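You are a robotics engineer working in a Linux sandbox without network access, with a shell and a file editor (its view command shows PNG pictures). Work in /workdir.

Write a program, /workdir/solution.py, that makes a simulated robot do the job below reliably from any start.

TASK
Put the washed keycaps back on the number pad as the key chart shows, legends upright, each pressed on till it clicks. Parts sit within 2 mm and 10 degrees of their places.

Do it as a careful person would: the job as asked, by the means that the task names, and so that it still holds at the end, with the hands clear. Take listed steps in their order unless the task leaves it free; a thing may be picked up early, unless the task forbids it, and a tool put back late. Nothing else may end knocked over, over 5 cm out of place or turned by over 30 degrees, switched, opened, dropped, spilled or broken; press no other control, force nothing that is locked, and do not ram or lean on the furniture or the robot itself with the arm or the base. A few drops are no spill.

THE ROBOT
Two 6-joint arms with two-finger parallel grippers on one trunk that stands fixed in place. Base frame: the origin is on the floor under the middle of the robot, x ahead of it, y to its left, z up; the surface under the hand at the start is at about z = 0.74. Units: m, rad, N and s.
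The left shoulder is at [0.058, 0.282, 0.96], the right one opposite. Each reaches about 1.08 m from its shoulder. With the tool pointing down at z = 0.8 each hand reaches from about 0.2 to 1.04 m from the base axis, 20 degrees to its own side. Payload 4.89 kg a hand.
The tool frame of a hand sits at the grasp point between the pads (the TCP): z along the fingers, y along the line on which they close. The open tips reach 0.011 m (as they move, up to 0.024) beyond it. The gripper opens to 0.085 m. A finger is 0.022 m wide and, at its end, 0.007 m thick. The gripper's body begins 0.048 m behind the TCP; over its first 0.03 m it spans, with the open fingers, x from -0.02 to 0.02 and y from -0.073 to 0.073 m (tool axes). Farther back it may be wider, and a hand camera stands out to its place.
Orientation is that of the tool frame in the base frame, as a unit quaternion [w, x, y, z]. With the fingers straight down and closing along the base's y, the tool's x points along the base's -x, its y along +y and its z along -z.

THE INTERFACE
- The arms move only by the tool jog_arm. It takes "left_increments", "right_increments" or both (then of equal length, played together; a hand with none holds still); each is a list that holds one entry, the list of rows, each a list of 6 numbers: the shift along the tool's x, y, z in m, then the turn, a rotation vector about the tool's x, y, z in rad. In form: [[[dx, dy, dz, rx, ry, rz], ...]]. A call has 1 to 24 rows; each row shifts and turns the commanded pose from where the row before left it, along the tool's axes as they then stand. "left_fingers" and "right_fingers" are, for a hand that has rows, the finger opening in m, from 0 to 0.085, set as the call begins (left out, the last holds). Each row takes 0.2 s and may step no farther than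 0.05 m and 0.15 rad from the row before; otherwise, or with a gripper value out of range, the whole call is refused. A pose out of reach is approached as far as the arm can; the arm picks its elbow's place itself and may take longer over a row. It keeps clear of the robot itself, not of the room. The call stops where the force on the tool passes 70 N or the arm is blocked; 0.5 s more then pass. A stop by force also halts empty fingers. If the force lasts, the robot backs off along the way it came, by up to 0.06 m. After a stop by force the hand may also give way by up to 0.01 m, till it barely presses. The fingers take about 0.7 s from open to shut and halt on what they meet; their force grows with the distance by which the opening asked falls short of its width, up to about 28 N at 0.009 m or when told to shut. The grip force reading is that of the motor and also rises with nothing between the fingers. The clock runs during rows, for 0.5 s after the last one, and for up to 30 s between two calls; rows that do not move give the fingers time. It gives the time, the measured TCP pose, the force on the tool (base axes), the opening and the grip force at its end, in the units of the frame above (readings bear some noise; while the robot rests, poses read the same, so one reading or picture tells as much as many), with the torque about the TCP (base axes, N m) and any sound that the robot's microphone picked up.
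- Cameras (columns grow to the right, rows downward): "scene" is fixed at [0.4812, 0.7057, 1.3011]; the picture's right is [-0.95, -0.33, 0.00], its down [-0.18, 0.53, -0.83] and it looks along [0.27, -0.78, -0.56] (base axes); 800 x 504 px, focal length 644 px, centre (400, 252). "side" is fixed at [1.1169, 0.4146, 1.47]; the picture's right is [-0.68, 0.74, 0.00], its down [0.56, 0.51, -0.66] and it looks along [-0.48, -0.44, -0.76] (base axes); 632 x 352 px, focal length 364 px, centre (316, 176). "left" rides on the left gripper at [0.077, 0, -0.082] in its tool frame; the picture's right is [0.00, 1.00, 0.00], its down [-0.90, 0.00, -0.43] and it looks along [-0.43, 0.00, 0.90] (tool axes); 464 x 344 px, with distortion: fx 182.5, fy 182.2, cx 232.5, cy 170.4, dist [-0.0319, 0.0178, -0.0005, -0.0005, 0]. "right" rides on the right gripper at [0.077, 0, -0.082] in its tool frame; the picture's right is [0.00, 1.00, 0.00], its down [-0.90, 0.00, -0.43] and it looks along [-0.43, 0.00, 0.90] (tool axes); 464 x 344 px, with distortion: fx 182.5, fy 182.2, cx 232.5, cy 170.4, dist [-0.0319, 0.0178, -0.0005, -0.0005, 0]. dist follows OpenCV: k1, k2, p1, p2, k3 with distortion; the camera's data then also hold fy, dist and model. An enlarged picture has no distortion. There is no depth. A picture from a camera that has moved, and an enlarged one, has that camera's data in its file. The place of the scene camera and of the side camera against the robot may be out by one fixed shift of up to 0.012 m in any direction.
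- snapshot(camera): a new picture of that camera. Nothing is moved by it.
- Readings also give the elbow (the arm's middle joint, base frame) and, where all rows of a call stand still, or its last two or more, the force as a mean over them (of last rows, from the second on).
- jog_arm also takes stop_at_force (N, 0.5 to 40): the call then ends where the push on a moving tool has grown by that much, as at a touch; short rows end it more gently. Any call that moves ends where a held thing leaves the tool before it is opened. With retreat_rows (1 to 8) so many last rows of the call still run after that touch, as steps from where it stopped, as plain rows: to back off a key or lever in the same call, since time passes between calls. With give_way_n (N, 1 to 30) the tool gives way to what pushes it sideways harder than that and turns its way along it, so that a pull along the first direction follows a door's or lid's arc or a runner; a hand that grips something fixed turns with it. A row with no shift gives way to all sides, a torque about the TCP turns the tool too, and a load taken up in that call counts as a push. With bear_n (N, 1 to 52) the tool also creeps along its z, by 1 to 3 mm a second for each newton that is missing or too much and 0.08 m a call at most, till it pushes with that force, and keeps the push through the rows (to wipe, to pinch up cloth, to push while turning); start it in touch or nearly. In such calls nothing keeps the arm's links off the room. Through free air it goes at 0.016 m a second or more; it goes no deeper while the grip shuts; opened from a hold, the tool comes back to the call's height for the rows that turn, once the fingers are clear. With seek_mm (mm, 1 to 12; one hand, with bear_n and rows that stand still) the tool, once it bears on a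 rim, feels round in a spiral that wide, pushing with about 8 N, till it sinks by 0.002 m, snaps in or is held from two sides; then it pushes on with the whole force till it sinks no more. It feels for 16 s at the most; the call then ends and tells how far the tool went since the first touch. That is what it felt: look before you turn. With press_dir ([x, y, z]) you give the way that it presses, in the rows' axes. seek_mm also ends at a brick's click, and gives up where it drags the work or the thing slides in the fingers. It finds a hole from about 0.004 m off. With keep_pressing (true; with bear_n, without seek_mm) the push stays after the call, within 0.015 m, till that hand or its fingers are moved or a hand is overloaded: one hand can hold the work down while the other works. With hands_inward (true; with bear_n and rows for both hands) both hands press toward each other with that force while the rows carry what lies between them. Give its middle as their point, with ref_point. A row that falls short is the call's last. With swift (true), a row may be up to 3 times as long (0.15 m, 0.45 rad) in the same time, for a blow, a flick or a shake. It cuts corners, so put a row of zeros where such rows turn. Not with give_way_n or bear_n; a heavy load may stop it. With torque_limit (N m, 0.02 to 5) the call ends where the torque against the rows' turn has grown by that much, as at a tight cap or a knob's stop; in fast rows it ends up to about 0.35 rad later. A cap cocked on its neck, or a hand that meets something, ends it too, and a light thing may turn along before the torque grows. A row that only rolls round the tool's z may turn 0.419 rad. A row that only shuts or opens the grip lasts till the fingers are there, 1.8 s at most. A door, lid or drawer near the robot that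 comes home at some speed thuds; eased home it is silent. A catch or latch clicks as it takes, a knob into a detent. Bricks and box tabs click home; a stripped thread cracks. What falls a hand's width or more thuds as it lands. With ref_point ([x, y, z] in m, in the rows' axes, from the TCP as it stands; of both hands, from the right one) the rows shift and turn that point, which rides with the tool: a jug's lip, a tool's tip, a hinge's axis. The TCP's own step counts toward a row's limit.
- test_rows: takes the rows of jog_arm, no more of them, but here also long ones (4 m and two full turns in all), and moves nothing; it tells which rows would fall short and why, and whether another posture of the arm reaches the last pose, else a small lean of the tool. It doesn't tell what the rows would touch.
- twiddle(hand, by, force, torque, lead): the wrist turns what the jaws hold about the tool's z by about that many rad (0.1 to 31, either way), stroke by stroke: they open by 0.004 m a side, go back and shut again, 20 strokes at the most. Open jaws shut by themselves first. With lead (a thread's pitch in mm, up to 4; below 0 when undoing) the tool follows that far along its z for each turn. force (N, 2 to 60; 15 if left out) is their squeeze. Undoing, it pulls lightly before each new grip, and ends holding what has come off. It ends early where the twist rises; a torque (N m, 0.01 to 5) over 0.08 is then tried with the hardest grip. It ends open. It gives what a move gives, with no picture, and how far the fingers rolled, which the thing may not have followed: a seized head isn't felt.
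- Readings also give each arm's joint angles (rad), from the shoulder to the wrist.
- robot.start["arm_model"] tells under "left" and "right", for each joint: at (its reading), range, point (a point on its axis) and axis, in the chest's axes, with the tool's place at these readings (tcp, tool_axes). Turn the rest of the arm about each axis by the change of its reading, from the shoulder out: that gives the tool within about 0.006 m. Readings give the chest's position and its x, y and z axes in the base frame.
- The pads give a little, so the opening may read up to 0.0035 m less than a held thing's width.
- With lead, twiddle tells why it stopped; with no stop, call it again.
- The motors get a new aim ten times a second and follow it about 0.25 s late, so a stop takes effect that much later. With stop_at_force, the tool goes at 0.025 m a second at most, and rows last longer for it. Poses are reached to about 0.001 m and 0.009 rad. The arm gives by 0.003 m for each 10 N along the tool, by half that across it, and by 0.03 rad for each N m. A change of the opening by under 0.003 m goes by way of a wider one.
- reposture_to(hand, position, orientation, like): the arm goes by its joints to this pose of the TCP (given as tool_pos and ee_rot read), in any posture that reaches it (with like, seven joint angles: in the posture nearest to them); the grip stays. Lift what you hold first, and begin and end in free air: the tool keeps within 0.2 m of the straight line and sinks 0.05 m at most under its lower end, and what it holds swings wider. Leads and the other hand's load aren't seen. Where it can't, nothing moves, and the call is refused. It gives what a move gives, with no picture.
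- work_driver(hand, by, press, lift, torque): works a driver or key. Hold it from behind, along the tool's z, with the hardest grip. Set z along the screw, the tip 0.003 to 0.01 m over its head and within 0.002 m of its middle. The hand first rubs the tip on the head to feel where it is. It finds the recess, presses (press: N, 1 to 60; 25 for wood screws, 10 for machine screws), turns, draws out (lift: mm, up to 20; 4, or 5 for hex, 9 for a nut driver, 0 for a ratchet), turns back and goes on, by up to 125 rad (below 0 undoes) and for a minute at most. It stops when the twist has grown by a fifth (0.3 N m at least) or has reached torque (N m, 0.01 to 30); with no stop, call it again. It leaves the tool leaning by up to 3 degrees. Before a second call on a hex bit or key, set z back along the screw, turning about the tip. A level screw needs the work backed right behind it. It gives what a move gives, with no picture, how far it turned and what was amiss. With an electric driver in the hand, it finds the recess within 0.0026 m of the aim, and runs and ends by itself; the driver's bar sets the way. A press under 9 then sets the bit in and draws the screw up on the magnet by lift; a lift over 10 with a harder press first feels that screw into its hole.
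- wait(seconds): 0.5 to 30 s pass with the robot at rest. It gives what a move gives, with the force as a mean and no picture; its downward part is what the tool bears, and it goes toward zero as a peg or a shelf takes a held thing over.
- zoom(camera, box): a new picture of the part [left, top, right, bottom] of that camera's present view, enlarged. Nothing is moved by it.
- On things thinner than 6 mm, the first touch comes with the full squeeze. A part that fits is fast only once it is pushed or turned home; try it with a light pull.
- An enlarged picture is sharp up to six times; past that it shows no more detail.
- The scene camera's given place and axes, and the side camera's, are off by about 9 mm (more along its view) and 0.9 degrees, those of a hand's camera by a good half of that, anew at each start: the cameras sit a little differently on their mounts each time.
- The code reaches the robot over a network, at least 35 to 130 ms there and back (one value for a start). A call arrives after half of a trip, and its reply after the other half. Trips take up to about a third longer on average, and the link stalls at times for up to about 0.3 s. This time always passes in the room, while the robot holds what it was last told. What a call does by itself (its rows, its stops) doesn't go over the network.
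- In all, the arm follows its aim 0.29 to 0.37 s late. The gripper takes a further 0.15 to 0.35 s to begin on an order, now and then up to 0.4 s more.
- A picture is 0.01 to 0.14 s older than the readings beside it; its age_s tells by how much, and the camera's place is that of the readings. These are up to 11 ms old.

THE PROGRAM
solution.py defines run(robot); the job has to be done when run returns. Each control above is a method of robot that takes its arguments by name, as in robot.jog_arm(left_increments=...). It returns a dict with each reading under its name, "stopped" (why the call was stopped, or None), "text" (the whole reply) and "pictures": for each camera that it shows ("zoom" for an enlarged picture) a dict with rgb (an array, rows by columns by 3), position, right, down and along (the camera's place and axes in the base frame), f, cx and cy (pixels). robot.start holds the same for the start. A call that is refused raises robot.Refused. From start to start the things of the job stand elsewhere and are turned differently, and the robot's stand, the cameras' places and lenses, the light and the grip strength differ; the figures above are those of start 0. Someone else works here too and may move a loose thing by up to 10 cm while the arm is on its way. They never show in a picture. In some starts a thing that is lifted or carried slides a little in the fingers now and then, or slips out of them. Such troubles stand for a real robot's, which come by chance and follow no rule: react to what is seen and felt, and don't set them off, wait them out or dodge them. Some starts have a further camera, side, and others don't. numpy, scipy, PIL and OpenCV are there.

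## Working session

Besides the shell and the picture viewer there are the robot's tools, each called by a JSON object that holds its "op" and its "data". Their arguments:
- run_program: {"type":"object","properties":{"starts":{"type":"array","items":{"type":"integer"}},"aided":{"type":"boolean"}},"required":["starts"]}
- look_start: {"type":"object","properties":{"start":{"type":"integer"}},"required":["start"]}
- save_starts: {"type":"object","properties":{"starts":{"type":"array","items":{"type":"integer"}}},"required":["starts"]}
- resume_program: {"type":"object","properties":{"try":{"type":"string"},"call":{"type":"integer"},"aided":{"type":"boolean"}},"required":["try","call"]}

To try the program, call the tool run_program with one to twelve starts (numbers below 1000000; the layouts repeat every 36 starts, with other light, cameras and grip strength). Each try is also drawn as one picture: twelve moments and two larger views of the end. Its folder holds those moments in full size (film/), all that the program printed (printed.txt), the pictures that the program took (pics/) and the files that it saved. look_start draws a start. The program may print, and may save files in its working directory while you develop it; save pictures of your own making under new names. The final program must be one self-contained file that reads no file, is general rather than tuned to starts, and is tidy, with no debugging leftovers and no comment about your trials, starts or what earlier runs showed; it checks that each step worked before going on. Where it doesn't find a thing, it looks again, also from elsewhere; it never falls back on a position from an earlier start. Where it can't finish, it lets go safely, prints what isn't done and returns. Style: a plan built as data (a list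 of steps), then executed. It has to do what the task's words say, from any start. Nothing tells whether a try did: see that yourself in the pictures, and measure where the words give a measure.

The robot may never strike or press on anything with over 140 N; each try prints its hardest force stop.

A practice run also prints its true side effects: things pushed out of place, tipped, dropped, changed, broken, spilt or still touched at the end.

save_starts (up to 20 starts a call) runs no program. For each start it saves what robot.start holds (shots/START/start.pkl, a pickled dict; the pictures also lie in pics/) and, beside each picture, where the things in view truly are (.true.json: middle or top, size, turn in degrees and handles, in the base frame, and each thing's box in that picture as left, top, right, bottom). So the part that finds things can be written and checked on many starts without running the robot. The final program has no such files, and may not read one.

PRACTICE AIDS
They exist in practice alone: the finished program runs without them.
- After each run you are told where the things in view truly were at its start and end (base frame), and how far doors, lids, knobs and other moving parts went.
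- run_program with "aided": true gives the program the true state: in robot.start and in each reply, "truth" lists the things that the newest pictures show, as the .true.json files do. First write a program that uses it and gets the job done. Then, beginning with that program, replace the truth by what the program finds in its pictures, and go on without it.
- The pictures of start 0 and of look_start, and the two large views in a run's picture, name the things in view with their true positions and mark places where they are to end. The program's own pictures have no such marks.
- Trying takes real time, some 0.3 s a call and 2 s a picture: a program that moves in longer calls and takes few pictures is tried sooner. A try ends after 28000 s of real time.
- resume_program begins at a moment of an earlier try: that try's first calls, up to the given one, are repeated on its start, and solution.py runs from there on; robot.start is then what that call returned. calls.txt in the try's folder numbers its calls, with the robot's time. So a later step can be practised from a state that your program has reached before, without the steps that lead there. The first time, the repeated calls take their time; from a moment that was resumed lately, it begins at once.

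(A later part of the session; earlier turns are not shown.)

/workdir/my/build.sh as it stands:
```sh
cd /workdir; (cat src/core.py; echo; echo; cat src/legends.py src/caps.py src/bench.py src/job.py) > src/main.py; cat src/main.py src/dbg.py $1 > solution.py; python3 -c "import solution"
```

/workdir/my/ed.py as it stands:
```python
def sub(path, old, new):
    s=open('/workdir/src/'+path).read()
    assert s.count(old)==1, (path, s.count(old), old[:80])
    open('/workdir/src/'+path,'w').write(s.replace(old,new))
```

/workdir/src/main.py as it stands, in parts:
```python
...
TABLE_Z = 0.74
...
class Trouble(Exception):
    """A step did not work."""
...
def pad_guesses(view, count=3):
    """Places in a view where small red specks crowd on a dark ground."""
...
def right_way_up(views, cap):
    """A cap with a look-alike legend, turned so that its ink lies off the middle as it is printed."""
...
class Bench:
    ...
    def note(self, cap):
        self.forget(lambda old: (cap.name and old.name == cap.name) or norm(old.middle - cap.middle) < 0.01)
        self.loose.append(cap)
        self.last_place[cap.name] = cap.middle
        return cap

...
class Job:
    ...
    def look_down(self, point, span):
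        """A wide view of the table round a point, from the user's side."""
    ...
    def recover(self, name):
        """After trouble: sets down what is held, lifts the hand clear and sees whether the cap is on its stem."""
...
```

```bash
cd /workdir && cat src/job.py; cat src/dbg.py
```

```text
# Vantages as (distance, yaw, ahead, aside, lean, sway); places as (x, y), from the robot or from the pad.
CALIBRATION_VIEWS = [(0.3, 0, 0.25, 0), (0.21, 0, 0.25, 0.45, 0.55), (0.21, 1.5, 0.25, 0.4, 0, 0.45),
                     (0.21, 2.2, 0.25, -0.4, 0, -0.4), (0.16, 1.5, 0.05, 0), (0.21, 0, 0.15, -0.5),
                     (0.16, -1.5, 0.05, 0), (0.21, -2.2, 0.25, 0.4, 0, 0.4), (0.21, -1.5, 0.25, -0.4, 0, -0.45)]
PAD_SEARCH = [(0.7, 0.15), (0.6, 0.5), (0.7, -0.15), (0.6, -0.5)]
SURVEY = [(-0.17, -0.12), (-0.17, 0.09), (0.02, 0.1), (0.02, -0.13), (0.22, -0.12), (0.22, 0.09)]
SECOND_SURVEY = [(-0.25, 0), (-0.08, 0), (0.1, 0), (0.34, 0), (0.12, 0.14), (-0.1, 0.14)]


class Job:
    """The steps of the job. Each checks its outcome and raises Trouble where it is wrong."""

    def __init__(self, robot):
        self.robot = robot
        self.arms = [Hand(robot, side) for side in ("left", "right")]
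        self.hands = []
        self.active = None
        self.bench = Bench()
        self.load = None
        self.on_stem = None
        self.pad_picture = None

    # Moving

    def nearest_hand(self, point):
        return min(self.hands or self.arms, key=lambda hand: norm(hand.shoulder - point) - 0.04 * (hand is self.active))

    def planner(self, cap):
        return Planner(self.bench, self.hands, self.active, cap)

    def travel(self, hand, *goals, fingers=None):
        """Takes a hand through poses, clear of what is on the table."""
        level = self.bench.table + CARRY
        up, down = ([pose.at_height(level)] * int(pose.p[2] < level - 0.003) for pose in (hand.aim, goals[0]))
        stopped = hand.move(*up, *down, *goals, fingers=fingers)
        if stopped or not hand.pose.is_near(goals[-1], 0.008, 0.04):
            raise Trouble(stopped or "the hand did not get where it was sent")

    def rise(self, hand):
        hand.move(hand.aim.at_height(max(hand.aim.p[2], self.bench.table + CARRY)))

    def park(self, hand):
        high = hand.aim.at_height(max(hand.aim.p[2], self.bench.table + CARRY))
        if hand.move(high, Pose(hand.shoulder + [0.42, 0, 0.02], DOWN)):
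            raise Trouble("an arm could not be drawn back")

    def use(self, hand):
        """Makes way for a hand."""
        if hand is not self.active:
            self.park(next(other for other in self.arms if other is not hand))
            self.active = hand
        return hand

    # Looking

    def look_down(self, point, span):
        """A wide view of the table round a point, from the user's side."""
        hand = self.use(self.nearest_hand(point))
        square = heading(self.bench.pad.R[:, 1]) - hand.outward(point) if self.bench.pad else 0
        pose = hand.vantage(point, 0.33, np.clip(wrap(square), -1, 1), 0.3)
        if pose is None:
            return None
        self.travel(hand, pose, fingers=0.05)
        return hand.look(point, span)

    def look_closely(self, hand, point, span, vantages):
        """A view of a point from the first of some vantages that the hand has room for, or None."""
        for vantage in vantages:
            pose = hand.vantage(point, *vantage)
            if pose and self.bench.room(pose.apply(hand_points(0.04, 0.04))).min() > -0.01:
                self.travel(self.use(hand), pose.at_height(max(pose.p[2], self.bench.table + CARRY)), fingers=0.04)
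                return hand.look(point, span)
        return None

    def look_at_pad(self, hand):
        view = self.look_closely(hand, self.bench.pad.p + Z * STEM_MIDDLE, 0.15, [(0.22, yaw, 0.44) for yaw in (1.5, -1.5, 0)])
        if view is None:
            raise Trouble("the pad cannot be seen from above")
        return view

    def patches(self, view, warmth=0.09):
        """The patches of a cap's colour that are not accounted for."""
        hue = hues_against_table(view, self.active.table_hue)
        mask = (hue[..., 0] > warmth) & (abs(hue[..., 1]) < 0.4)
        return list(patches_of(view, mask, self.bench.hidden(view), self.bench.table))

    def patch_at(self, view, point, warmth):
        patches = [(norm(patch.cap.middle - point), patch) for patch in self.patches(view, warmth)]
        return min(patches + [(0.02, None)], key=FIRST)[1]

    def upright_cap(self, view, point):
        """The cap that stands upright at a point, if its legend can be read."""
        for warmth in (0.07, 0.11, 0.16):
            patch = self.patch_at(view, point, warmth)
            if patch:
                fits = [fit_outline([patch], size, np.eye(3), self.bench.table) for size in ((1, 1), (1, 2))]
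                score, cap = read_legend(view, min(fits, key=FIRST)[1])
                if score > 0.88 and cap.name not in self.bench.seated:
                    return cap
        return None

    def scan(self, point):
        """Brings the map up to date round a point; gives the places of the patches that could not be read."""
        bench, unread = self.bench, []
        view = self.look_down(np.array([*point[:2], bench.table]), 0.29)
        if view is None:
            return unread
        bare = np.uint8(abs(hues_against_table(view, self.active.table_hue)).max(-1) < 0.08)
        bench.note_bare(view, bare)
        bench.forget(lambda cap: view.sample(plane_grid(cap.block().top, 0.005, 0.005, 0.001), bare).mean() > 0.9)
        for patch in self.patches(view):
            cap = self.upright_cap(self.active.look(patch.cap.middle, 0.06), patch.cap.middle)
            if not bench.note(cap or patch.cap).name:
                unread.append(patch.cap.middle)
        named = [cap.block().corners(bench.table, 0.005) for cap in bench.loose if cap.name]
        bench.note_bare(view, bare | cover(view, named))
        return unread

    def examine(self, point):
        """Looks at an unread patch from several sides; gives the cap there that shows no legend, if there is one."""
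        bench, hand = self.bench, self.nearest_hand(point)
        sides = [[(0.18, yaw, ahead) for ahead in (0.44, 0.1) for yaw in (1.5, -1.5, 0)],
                 [(0.23, 0, 0.1, aside) for aside in (0.6, 0.3)], [(0.23, 0, 0.1, aside) for aside in (-0.6, -0.3)]]
        views = list(filter(None, (self.look_closely(hand, point, 0.07, vantages) for vantages in sides)))
        if len(views) < 2:
            return None
        bench.forget(lambda cap: norm(cap.middle - point) < 0.027)
        while bench.missing:
            score, cap = find_legend(views[0], Pose(point + Z * HEIGHT / 2, np.eye(3)), bench.missing, 0.027, np.pi)
            if score < 0.9 or max(find_legend(view, cap.pose, [cap.name], 0.001, 0)[0] for view in views[1:]) < 0.85:
                break
            bench.note(cap)
        fits = []
        sizes = {tuple(sorted(CHART[name][2:])) for name in bench.missing}
        for warmth in (0.08, 0.05, 0.14):
            patches = list(filter(None, (self.patch_at(view, point, warmth) for view in views)))
            if len(patches) > 1:
                fits += [fit_outline(patches, size, attitude, bench.table) for size in sizes for attitude in TUMBLED]
                fits.append((0.0008, patches[0].cap))
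        if not fits:
            return None
        cap = bench.note(min(fits, key=FIRST)[1])
        was_always_there = bench.room([cap.middle])[0] < 0
        return None if cap.rough and was_always_there else cap

    def fallen_on_pad(self):
        """A cap that lies on the pad or its board, told by what has changed since the pad was last inspected."""
        hand, before = self.pad_picture
        view, level = self.look_at_pad(hand), self.bench.table + STEM_MIDDLE
        changed = changes(before, view, level)
        caps = []
        for patch in patches_of(view, changed, np.zeros_like(changed), level - HEIGHT / 2):
            floor = self.bench.pad_height(patch.cap.middle)
            if floor:
                caps.append(rough_cap(view, patch.pixels, floor))
        return max(caps, key=lambda cap: cap.half.prod(), default=None)

    def search(self, name):
        """Looks for a cap farther and farther from its last place; yields what may be it."""
        bench = self.bench
        yield bench.find(name)
        last = bench.last_place.get(name, bench.pad.p)
        points = [last]
        for places in (SURVEY, SECOND_SURVEY):
            points += sorted((bench.pad.apply([x, y, 0]) for x, y in places), key=lambda point: norm(point - last))
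        for point in points:
            unread = self.scan(point)
            yield bench.find(name)
            if point is last:
                yield self.fallen_on_pad()
            for place in sorted(unread, key=lambda place: norm(place - last)):
                unnamed = self.examine(place)
                yield bench.find(name) or unnamed

    def locate(self, name):
        """The cap of that name, or a cap that shows no legend and may be it."""
        for cap in filter(None, self.search(name)):
            if cap.name or sum(norm((pose.p - cap.middle)[:2]) < 0.008 for pose in self.bench.grips_tried) < 5:
                return self.bench.note(cap)
        raise Trouble("the cap was not found")

    def confirm(self, view, cap):
        """A cap as a close view shows it; it is struck off the map if it is not there."""
        score, seen = find_legend(view, cap.pose, [cap.name], 0.003, 0.1)
        if score < 0.85 or read_legend(view, seen)[0] > score + 0.02:
            self.bench.forget(lambda other: other.name == cap.name)
            raise Trouble("the cap is no longer as it was seen")
        return self.bench.note(seen)

    def sits_on_stem(self, view, name):
        seat = self.bench.seat(name)
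        score, cap = find_legend(view, seat, [name], 0.004, 0.2)
        return score > 0.75 and cap.pose.is_near(seat, 0.002, np.radians(10))

    # Handling

    def grasp(self, cap, grip):
        """Closes a hand on a cap, which becomes its load."""
        hand, goal = self.use(grip.hand), cap.pose @ grip.on_cap
        self.bench.grips_tried.append(goal)
        height = max(self.bench.table + CARRY, cap.block().top.p[2] + 0.025)
        self.travel(hand, goal.at_height(height), fingers=grip.opening)
        if cap.name:
            cap = self.confirm(hand.look(cap.pose.p, 0.04), cap)
        self.bench.forget(lambda other: other is cap)
        if hand.ease(cap.pose @ grip.on_cap, 5, 0.001):
            raise Trouble("the fingers met something on their way down")
        hand.move(fingers=0)
        if hand.width < 0.008 or (not cap.rough and abs(hand.width - grip.width + 0.002) > 0.003):
            hand.move(fingers=grip.opening)
            raise Trouble("the fingers did not get the cap")
        held = hand.pose.inverse() @ cap.pose
        self.load = replace(cap, pose=Pose(held.p * [1, 0, 1], held.R))

    def release(self, goal, leeway=np.inf):
        """Lowers the load to a pose, or till it touches within some leeway of it, lets go and rises."""
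        hand = self.active
        if hand.move(goal, step=0.003, stop_at_force=3) and hand.pose.p[2] > goal.p[2] + leeway:
            self.bench.note(Cap((2, 2), Pose(goal.p + Z * HEIGHT, np.eye(3)), rough=True))
            raise Trouble("something is in the way on the table")
        hand.move(fingers=max(hand.width, 0.016) + 0.013)
        self.load = None
        self.rise(hand)

    def shift(self, cap, name):
        """Moves a cap to a clear place in easy reach, and turns it toward upright."""
        grip, goal = self.planner(cap).shift()
        self.bench.last_place[name] = cap.middle
        self.grasp(cap, grip)
        if not cap.rough:
            goal = goal.shifted(Z * max(self.bench.table + 0.001 - goal.apply(self.load.corners())[:, 2].min(), 0))
        self.travel(grip.hand, goal.at_height(self.bench.table + CARRY))
        self.release(goal, np.inf if cap.rough else 0.006)
        self.bench.last_place[name] = goal.p

    def recover(self, name):
        """After trouble: sets down what is held, lifts the hand clear and sees whether the cap is on its stem."""
        hand, self.on_stem = self.active, None
        if hand is None:
            return
        if self.load:
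            if hand.width > 0.006:
                with suppress(Trouble):
                    planner = self.planner(replace(self.load, pose=hand.pose @ self.load.pose))
                    for _, goal in planner.releases(hand, [np.arcsin(hand.aim.R[2, 0])]):
                        self.travel(hand, goal.at_height(self.bench.table + CARRY))
            if hand.width > 0.006:
                self.release(hand.aim.at_height(self.bench.table + 0.002 + FINGER_HALF * abs(hand.aim.R[2, 0])))
            self.load, self.bench.last_place[name] = None, hand.pose.p
        self.rise(hand)
        if name and name in self.bench.missing:
            with suppress(Trouble):
                if self.sits_on_stem(self.look_at_pad(hand), name):
                    self.on_stem = name

    # The steps of the plan

    def pad_views(self):
        """Views in which to look for the pad, each with a way to enlarge a part of it."""
        for camera in ("scene", "side", "left", "right"):
            if camera in self.robot.start["pictures"]:
                view = View(self.robot.snapshot(camera=camera)["pictures"][camera])
                for guess in pad_guesses(view):
                    yield View(self.robot.zoom(camera=camera, box=zoom_box(view, guess, 0.16))["pictures"]["zoom"]), guess
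        for x, y in PAD_SEARCH:
            view = self.look_down(np.array([x, y, TABLE_Z]), 0.5)
            for guess in pad_guesses(view):
                yield self.active.look(guess, 0.16), guess

    def find_pad(self):
        for view, guess in self.pad_views():
            match = match_stems(view, guess)
            if match:
                self.bench.pad = match[0]
                return
        raise Trouble("the number pad was not found")

    def calibrate(self):
        """Measures the pad and the mounts of the hand cameras by the bare stems."""
        bench = self.bench
        for hand in sorted(self.arms, key=lambda hand: norm(hand.shoulder - bench.pad.p)):
            if hand in self.hands or (self.hands and norm((hand.shoulder - bench.pad.p)[:2]) > 1.0):
                continue
            sightings = []
            for vantage in CALIBRATION_VIEWS:
                middle = bench.pad.p + Z * STEM_MIDDLE
                pose = hand.vantage(middle, *vantage)
                if pose and pose.p[2] > bench.table + CARRY - 0.005:
                    self.travel(self.use(hand), pose, fingers=OPEN)
                    view = hand.look(middle, 0.13)
                    match = match_stems(view, middle)
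                    if match:
                        bench.pad = bench.pad if self.hands or sightings else match[0]
                        sightings.append((view, *match[1:]))
            if len(sightings) >= 5:
                error, pad, miss = fit_mount(sightings, bench.pad, bool(self.hands))
                if miss < 1.5:
                    bench.pad, hand.mount = pad, hand.mount @ error
                    solids = [block.corners(bench.table, 0.02) for block in bench.pad_blocks()]
                    round_pad = [hues(view)[cover(view, solids) == 0] for view, _, _ in sightings]
                    hand.table_hue = np.median(np.concatenate(round_pad), axis=0)
                    self.hands.append(hand)
        if not self.hands:
            raise Trouble("no hand camera could be calibrated")

    def survey(self):
        for x, y in SURVEY[::-1]:
            self.scan(self.bench.pad.apply([x, y, 0]))
        self.pad_picture = self.hands[0], self.look_at_pad(self.hands[0])

    def make_ready(self, name):
        """Finds a cap and sees to it that it stands upright where a hand can take it to its stem."""
        for _ in range(6):
            cap = self.locate(name)
            if cap.name and self.planner(cap).grip_for_stem():
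                return
            self.shift(cap, name)
        raise Trouble("the cap does not come to stand upright within reach")

    def check_way_up(self, name):
        """Tells which way up a look-alike legend is, from two views across the corners of its cap."""
        cap = self.bench.find(name)
        hand = self.nearest_hand(cap.middle)
        corner = heading(cap.pose.R[:, 0]) + np.pi / 4 - hand.outward(cap.middle)
        yaw = np.pi / 2 + wrap(4 * corner) / 4
        views = []
        for angle in (yaw, yaw - np.pi):
            view = self.look_closely(hand, cap.pose.p, 0.025 + cap.half.max(),
                                     [(0.172, angle, 0), (0.172, angle - np.sign(angle) * np.pi / 2, 0)])
            if view:
                cap = self.confirm(view, cap)
                views.append(view)
        self.bench.note(right_way_up(views, cap))

    def take(self, name):
        cap = self.bench.find(name)
        grip = self.planner(cap).grip_for_stem()
        if grip is None:
            raise Trouble("no grip takes the cap to its stem")
        self.grasp(cap, grip)

    def put_on_stem(self, name):
        """Turns the cap upright beside the pad, lowers it over its stem and lets it slide on."""
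        hand, bench = self.active, self.bench
        seat, level = bench.seat(name), bench.table + CARRY
        over = (seat @ self.load.pose.inverse()).at_height(level)
        away = hand.aim.p - bench.pad.p
        beside = Pose(bench.pad.p + away * min(0.125 / norm(away), 1), over.R).at_height(level)
        self.travel(hand, *[beside] * int(hand.reaches(beside)), over)
        score, cap = find_legend(hand.look(hand.pose.p, 0.04), hand.pose @ self.load.pose, [name], 0.004, 0)
        if score < 0.55 or not cap.pose.is_near(hand.pose @ self.load.pose, 0.0015, 0.1):
            raise Trouble("the cap has moved in the fingers")
        goal = over.shifted(hand.pose.p - cap.pose.p + seat.p - over.p)
        hand.heard = ""
        stopped = hand.ease(goal.at_height(seat.p[2] + 0.0007 + FINGER_HALF * abs(goal.R[2, 0])), 5, 0.0007)
        if stopped:
            raise Trouble(stopped)
        hand.move(fingers=hand.width + 0.006)
        self.load, bench.last_place[name] = None, seat.p
        self.rise(hand)
        if not self.sits_on_stem(hand.look(seat.p, 0.04), name):
            raise Trouble("the cap does not sit on its stem")

    def press(self, name):
        """Presses on a cap with shut fingers, harder and harder, till it clicks."""
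        hand, touch = self.planner(named_cap(name, self.bench.seat(name))).pressing()
        self.travel(self.use(hand), touch.shifted(Z * 0.008), fingers=0)
        for depth in (0.003, 0.006, 0.009):
            hand.move(touch.shifted(-Z * depth), step=0.004)
            if "snap" in hand.heard:
                self.bench.seated.add(name)
                break
        hand.heard, self.on_stem = "", None
        if name not in self.bench.seated:
            raise Trouble("the cap did not click")

    def inspect(self, name=None):
        """Checks that every cap pressed so far is in its place, and keeps the picture."""
        view = self.look_at_pad(self.active)
        wrong = {name for name in self.bench.seated if not self.sits_on_stem(view, name)
                 and not self.sits_on_stem(self.active.look(self.bench.seat(name).p, 0.04), name)}
        if wrong:
            self.bench.seated -= wrong
            raise Trouble("not in place: " + ", ".join(sorted(wrong)))
        self.pad_picture = self.active, view

    def withdraw(self):
        for hand in self.arms:
            self.park(hand)


SETTING_UP = ("find_pad", "calibrate", "survey")
ATTEMPTS, ATTEMPTS_IN_A_ROW = 9, 3


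def make_plan(job, done, failures):
    """The steps that are still to do, as (action, arguments). A cap that keeps failing goes to the back."""
    plan = [(action, ()) for action in SETTING_UP if action not in done]
    names = [name for name in CHART if name not in job.bench.seated and failures[name] < ATTEMPTS]
    for name in sorted(names, key=lambda name: (name != job.on_stem, failures[name] // ATTEMPTS_IN_A_ROW)):
        actions = ["make_ready", *["check_way_up"] * (name in LOOK_ALIKE), "take", "put_on_stem"]
        plan += [(action, (name,)) for action in actions * (name != job.on_stem) + ["press", "inspect"]]
    if any(failures[action] >= ATTEMPTS_IN_A_ROW for action in SETTING_UP):
        plan = []
    return plan + [("withdraw", ())] * (failures["withdraw"] < ATTEMPTS_IN_A_ROW)


def run(robot):
    job, done, failures = Job(robot), set(), Counter()
    plan = make_plan(job, done, failures)
    while plan:
        action, arguments = plan.pop(0)
        try:
            getattr(job, action)(*arguments)
            done.add(action)
        except (Trouble, robot.Refused) as trouble:
            print(action, *arguments, "did not work:", trouble)
            failures[arguments[0] if arguments else action] += 1
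            job.recover(*arguments or [None])
            plan = make_plan(job, done, failures)
    left = [name for name in CHART if name not in job.bench.seated]
    print("Not done, these caps are not clicked on: " + ", ".join(left) if left else "All keycaps are clicked on.")


import pickle, time, sys, copy
np.set_printoptions(suppress=True, linewidth=200, precision=4)
_run = run
_print = print
def print(*a):
    with open('debug.txt', 'a') as f: _print(*a, file=f)
    if a[0].startswith(('All key', 'Not done')): _print(*a)
NAMES = dict(zip("num lock,divide,times,minus,one,two,three,four,five,six,seven,eight,nine,plus,enter,zero".split(","), "Num / x - 1 2 3 4 5 6 7 8 9 + Enter 0".split()))
class Spy:
    def __init__(s, robot):
        s.r = robot; s.start = robot.start; s.Refused = robot.Refused; s.log = []; s.n = 0; s.truth = {}; s.note(robot.start); s.extra = {}; s.last = robot.start; s.tag = ''; s.job = None
    def note(s, r):
        for t in r.get('truth') or []:
            s.truth[NAMES.get(t['name'].replace(' keycap', ''), 'Del' if 'keycap' in t['name'] else t['name'])] = dict(t, n=s.n)
    def __getattr__(s, name):
        def call(**k):
            r = getattr(s.r, name)(**k); s.n += 1; s.note(r)
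            if name == 'zoom':
                f = sys._getframe(1); st = []
                while f and len(st) < 12: st.append(f.f_code.co_name); f = f.f_back
                pic = dict(r['pictures']['zoom']); pic['rgb'] = cv2.imencode('.png', pic['rgb'])[1]
                h = sys._getframe(1).f_locals.get('self'); cp = (h.plain.pose.p, h.plain.pose.R) if isinstance(h, Hand) else None
                b = s.job.bench
                state = dict(pad=b.pad and (b.pad.p, b.pad.R), seated=set(b.seated), loose=[(c.size, c.pose.p, c.pose.R, c.name, c.rough) for c in b.loose], hue=getattr(h, 'table_hue', None))
                s.log.append(dict(pose=cp, n=s.n, cam=k['camera'], pic=pic, truth=dict(s.truth), stack=st, tag=s.tag, state=state, reading={a: b for a, b in s.last.items() if a.startswith(('left', 'right', 'clock'))}))
            elif 'clock' in r:
                s.last = r
                ex = [l for l in r['text'].split('\n') if not l.startswith(('left_', 'right_', 'clock', 'chest', 'left joints', 'right joints'))]
                if ex and (ex != ['heard: snap'] or sys._getframe(2).f_code.co_name != 'press'): print('   >> call', s.n, r['clock'], ' | '.join(ex)[:260], np.array(r[s.job.active.side + '_tool_pos']) if s.job.active else '')
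            return r
        return call
def run(robot):
    global SPY
    SPY = Spy(robot); t = time.time()
    try: _run(SPY)
    finally:
        if SPY.job: SPY.extra.update(bare=SPY.job.bench.bare, mounts={h.side: (h.mount.p, h.mount.R, h.table_hue) for h in SPY.job.hands})
        pickle.dump(dict(log=SPY.log, extra=SPY.extra), open('log.pkl', 'wb')); print('real', round(time.time() - t), 'cpu', round(time.process_time()))
def say(cap, name=None):
    if cap is None: return 'None'
    t = SPY.truth.get(cap.name or name)
    text = '%s%s at %s lean %.0f' % (cap.name, ' rough %s' % (cap.half * 2e3).round() if cap.rough else '', cap.middle.round(3), np.degrees(lean_of(cap.pose.R)))
    if t: text += ' | true-est %s yaw %.0f tilt %s' % (((t['centre'] - cap.middle) * 1e3).round(1), np.degrees(wrap(np.radians(t['yaw']) - heading(cap.pose.R[:, 0]))), t['tilt'])
    return text
def spy_on(owner, name, after):
    old = getattr(owner, name) if owner else globals()[name]
    def new(*a, **k):
        r = old(*a, **k); text = after(r, *a)
        if text: print('  ', SPY.n, name, text)
        return r
    setattr(owner, name, new) if owner else globals().__setitem__(name, new)
def _init(r, job, robot): SPY.job = job
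spy_on(Job, '__init__', _init)
spy_on(None, 'fit_mount', lambda r, s, *a: '%d views pad %s miss %.2f' % (len(s), r[1].p, r[2]))
spy_on(Job, 'survey', lambda r, job: 'missing %s' % job.bench.missing)
spy_on(Job, 'scan', lambda r, job, p: r and 'unread %s' % np.round(r, 3).tolist())
spy_on(Job, 'examine', lambda r, job, p: say(r, SPY.tag))
spy_on(Job, 'fallen_on_pad', lambda r, job: r and say(r, SPY.tag))
spy_on(None, 'fit_outline', lambda r, p, size, att, floor: len(p) > 1 and r[0] < 0.0006 and 'miss %.2f %d views %s' % (r[0] * 1e3, len(p), say(r[1], SPY.tag)))
spy_on(Job, 'grasp', lambda r, job, cap, grip: '%s cost %.1f tilt %.2f w %.4f held %s %s' % (grip.hand.side, grip.cost, np.arcsin(grip.hand.pose.R[2, 0]), grip.hand.width, (job.load.pose.p * 1e3).round(1), say(replace(job.load, pose=grip.hand.pose @ job.load.pose), SPY.tag)))
spy_on(Job, 'release', lambda r, job, goal, *a: 'at %s tilt %.2f' % (goal.p.round(3), np.arcsin(goal.R[2, 0])))
spy_on(None, 'right_way_up', lambda r, views, cap: '%d views, turned %.0f, %s' % (len(views), np.degrees(heading(cap.pose.R.T @ r.pose.R[:, 0])), [(int(np.angle(o, deg=True).round()), float(round(m * 1e3, 2))) for v in views for o, m in margins(v, r)]))
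def _legend(r, view, pose, names, slack, sweep):
    f = sys._getframe(2); who = f.f_code.co_name; up = f.f_back.f_code.co_name
    d = pose.inverse() @ r[1].pose; a = np.degrees(heading(d.R[:, 0]))
    odd = r[0] < (0.8 if who == 'put_on_stem' else 0.9) or norm(d.p) > 0.0012 or abs(a) > 3.5
    if who == 'sits_on_stem' and names[0] != SPY.tag and r[0] > 0.8: return
    if odd or who == 'examine': return '%s/%s %s %.2f shift %s yaw %.0f w %.4f' % (up, who, r[1].name, r[0], (SPY.job.active.pose.R.T @ pose.R @ d.p * 1e3).round(1), a, SPY.job.active.width) + (say(named_cap(r[1].name, pose)).partition('|')[2])
spy_on(None, 'find_legend', _legend)
_ready = Job.make_ready
def make_ready(job, name):
    SPY.tag = name
    return _ready(job, name)
Job.make_ready = make_ready
```

```bash
cd /workdir && cat my/ed.py my/ends.py my/note.sh && python3 - <<'E'
import sys; sys.path.insert(0,'my')
from ed import sub
sub('job.py', '''                views.append(view)
        self.bench.note(right_way_up(views, cap))''', '''                views.append(view)
        if not views:
            raise Trouble("the cap cannot be seen from close by")
        self.bench.note(right_way_up(views, cap))''')
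sub('job.py', '''            view = self.look_down(np.array([x, y, TABLE_Z]), 0.5)
            for guess in pad_guesses(view):''', '''            view = self.look_down(np.array([x, y, TABLE_Z]), 0.5)
            for guess in pad_guesses(view) if view else []:''')
sub('job.py', '''            job.recover(*arguments or [None])
''', '''            with suppress(Trouble, robot.Refused):
                job.recover(*arguments or [None])
''')
E
sh my/build.sh; cp src/main.py solution.py; awk 'length>125' solution.py | wc -l; python3 -m pyflakes solution.py 2>&1 | head
```

```text
def sub(path, old, new):
    s=open('/workdir/src/'+path).read()
    assert s.count(old)==1, (path, s.count(old), old[:80])
    open('/workdir/src/'+path,'w').write(s.replace(old,new))
import sys,glob,json,os
from ld import *
ims=[]
for d in sorted(sum((glob.glob(f'/workdir/runs/{a}*') for a in sys.argv[1:]),[])):
    f=sorted(glob.glob(d+'/pics/*.png')+glob.glob(d+'/pics/*.jpg'),key=lambda f:int(os.path.basename(f).split('_')[0]))[-1]
    im=cv2.imread(f); ims.append(label(im[20:-20,50:-50],os.path.basename(d)))
tile(ims,4,'o.png',.9)
for d in /workdir/runs/$1*; do echo "== $(basename $d)"; grep -v -E "fit_mount|right_way_up|grasp (left|right) cost 0\.|survey missing \[\]|fit_outline|recover/sits|scan unread|^All key|release at" $d/debug.txt | cut -c1-${2:-170} | head -${3:-25}; done
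1
python3.13: No module named pyflakes
```

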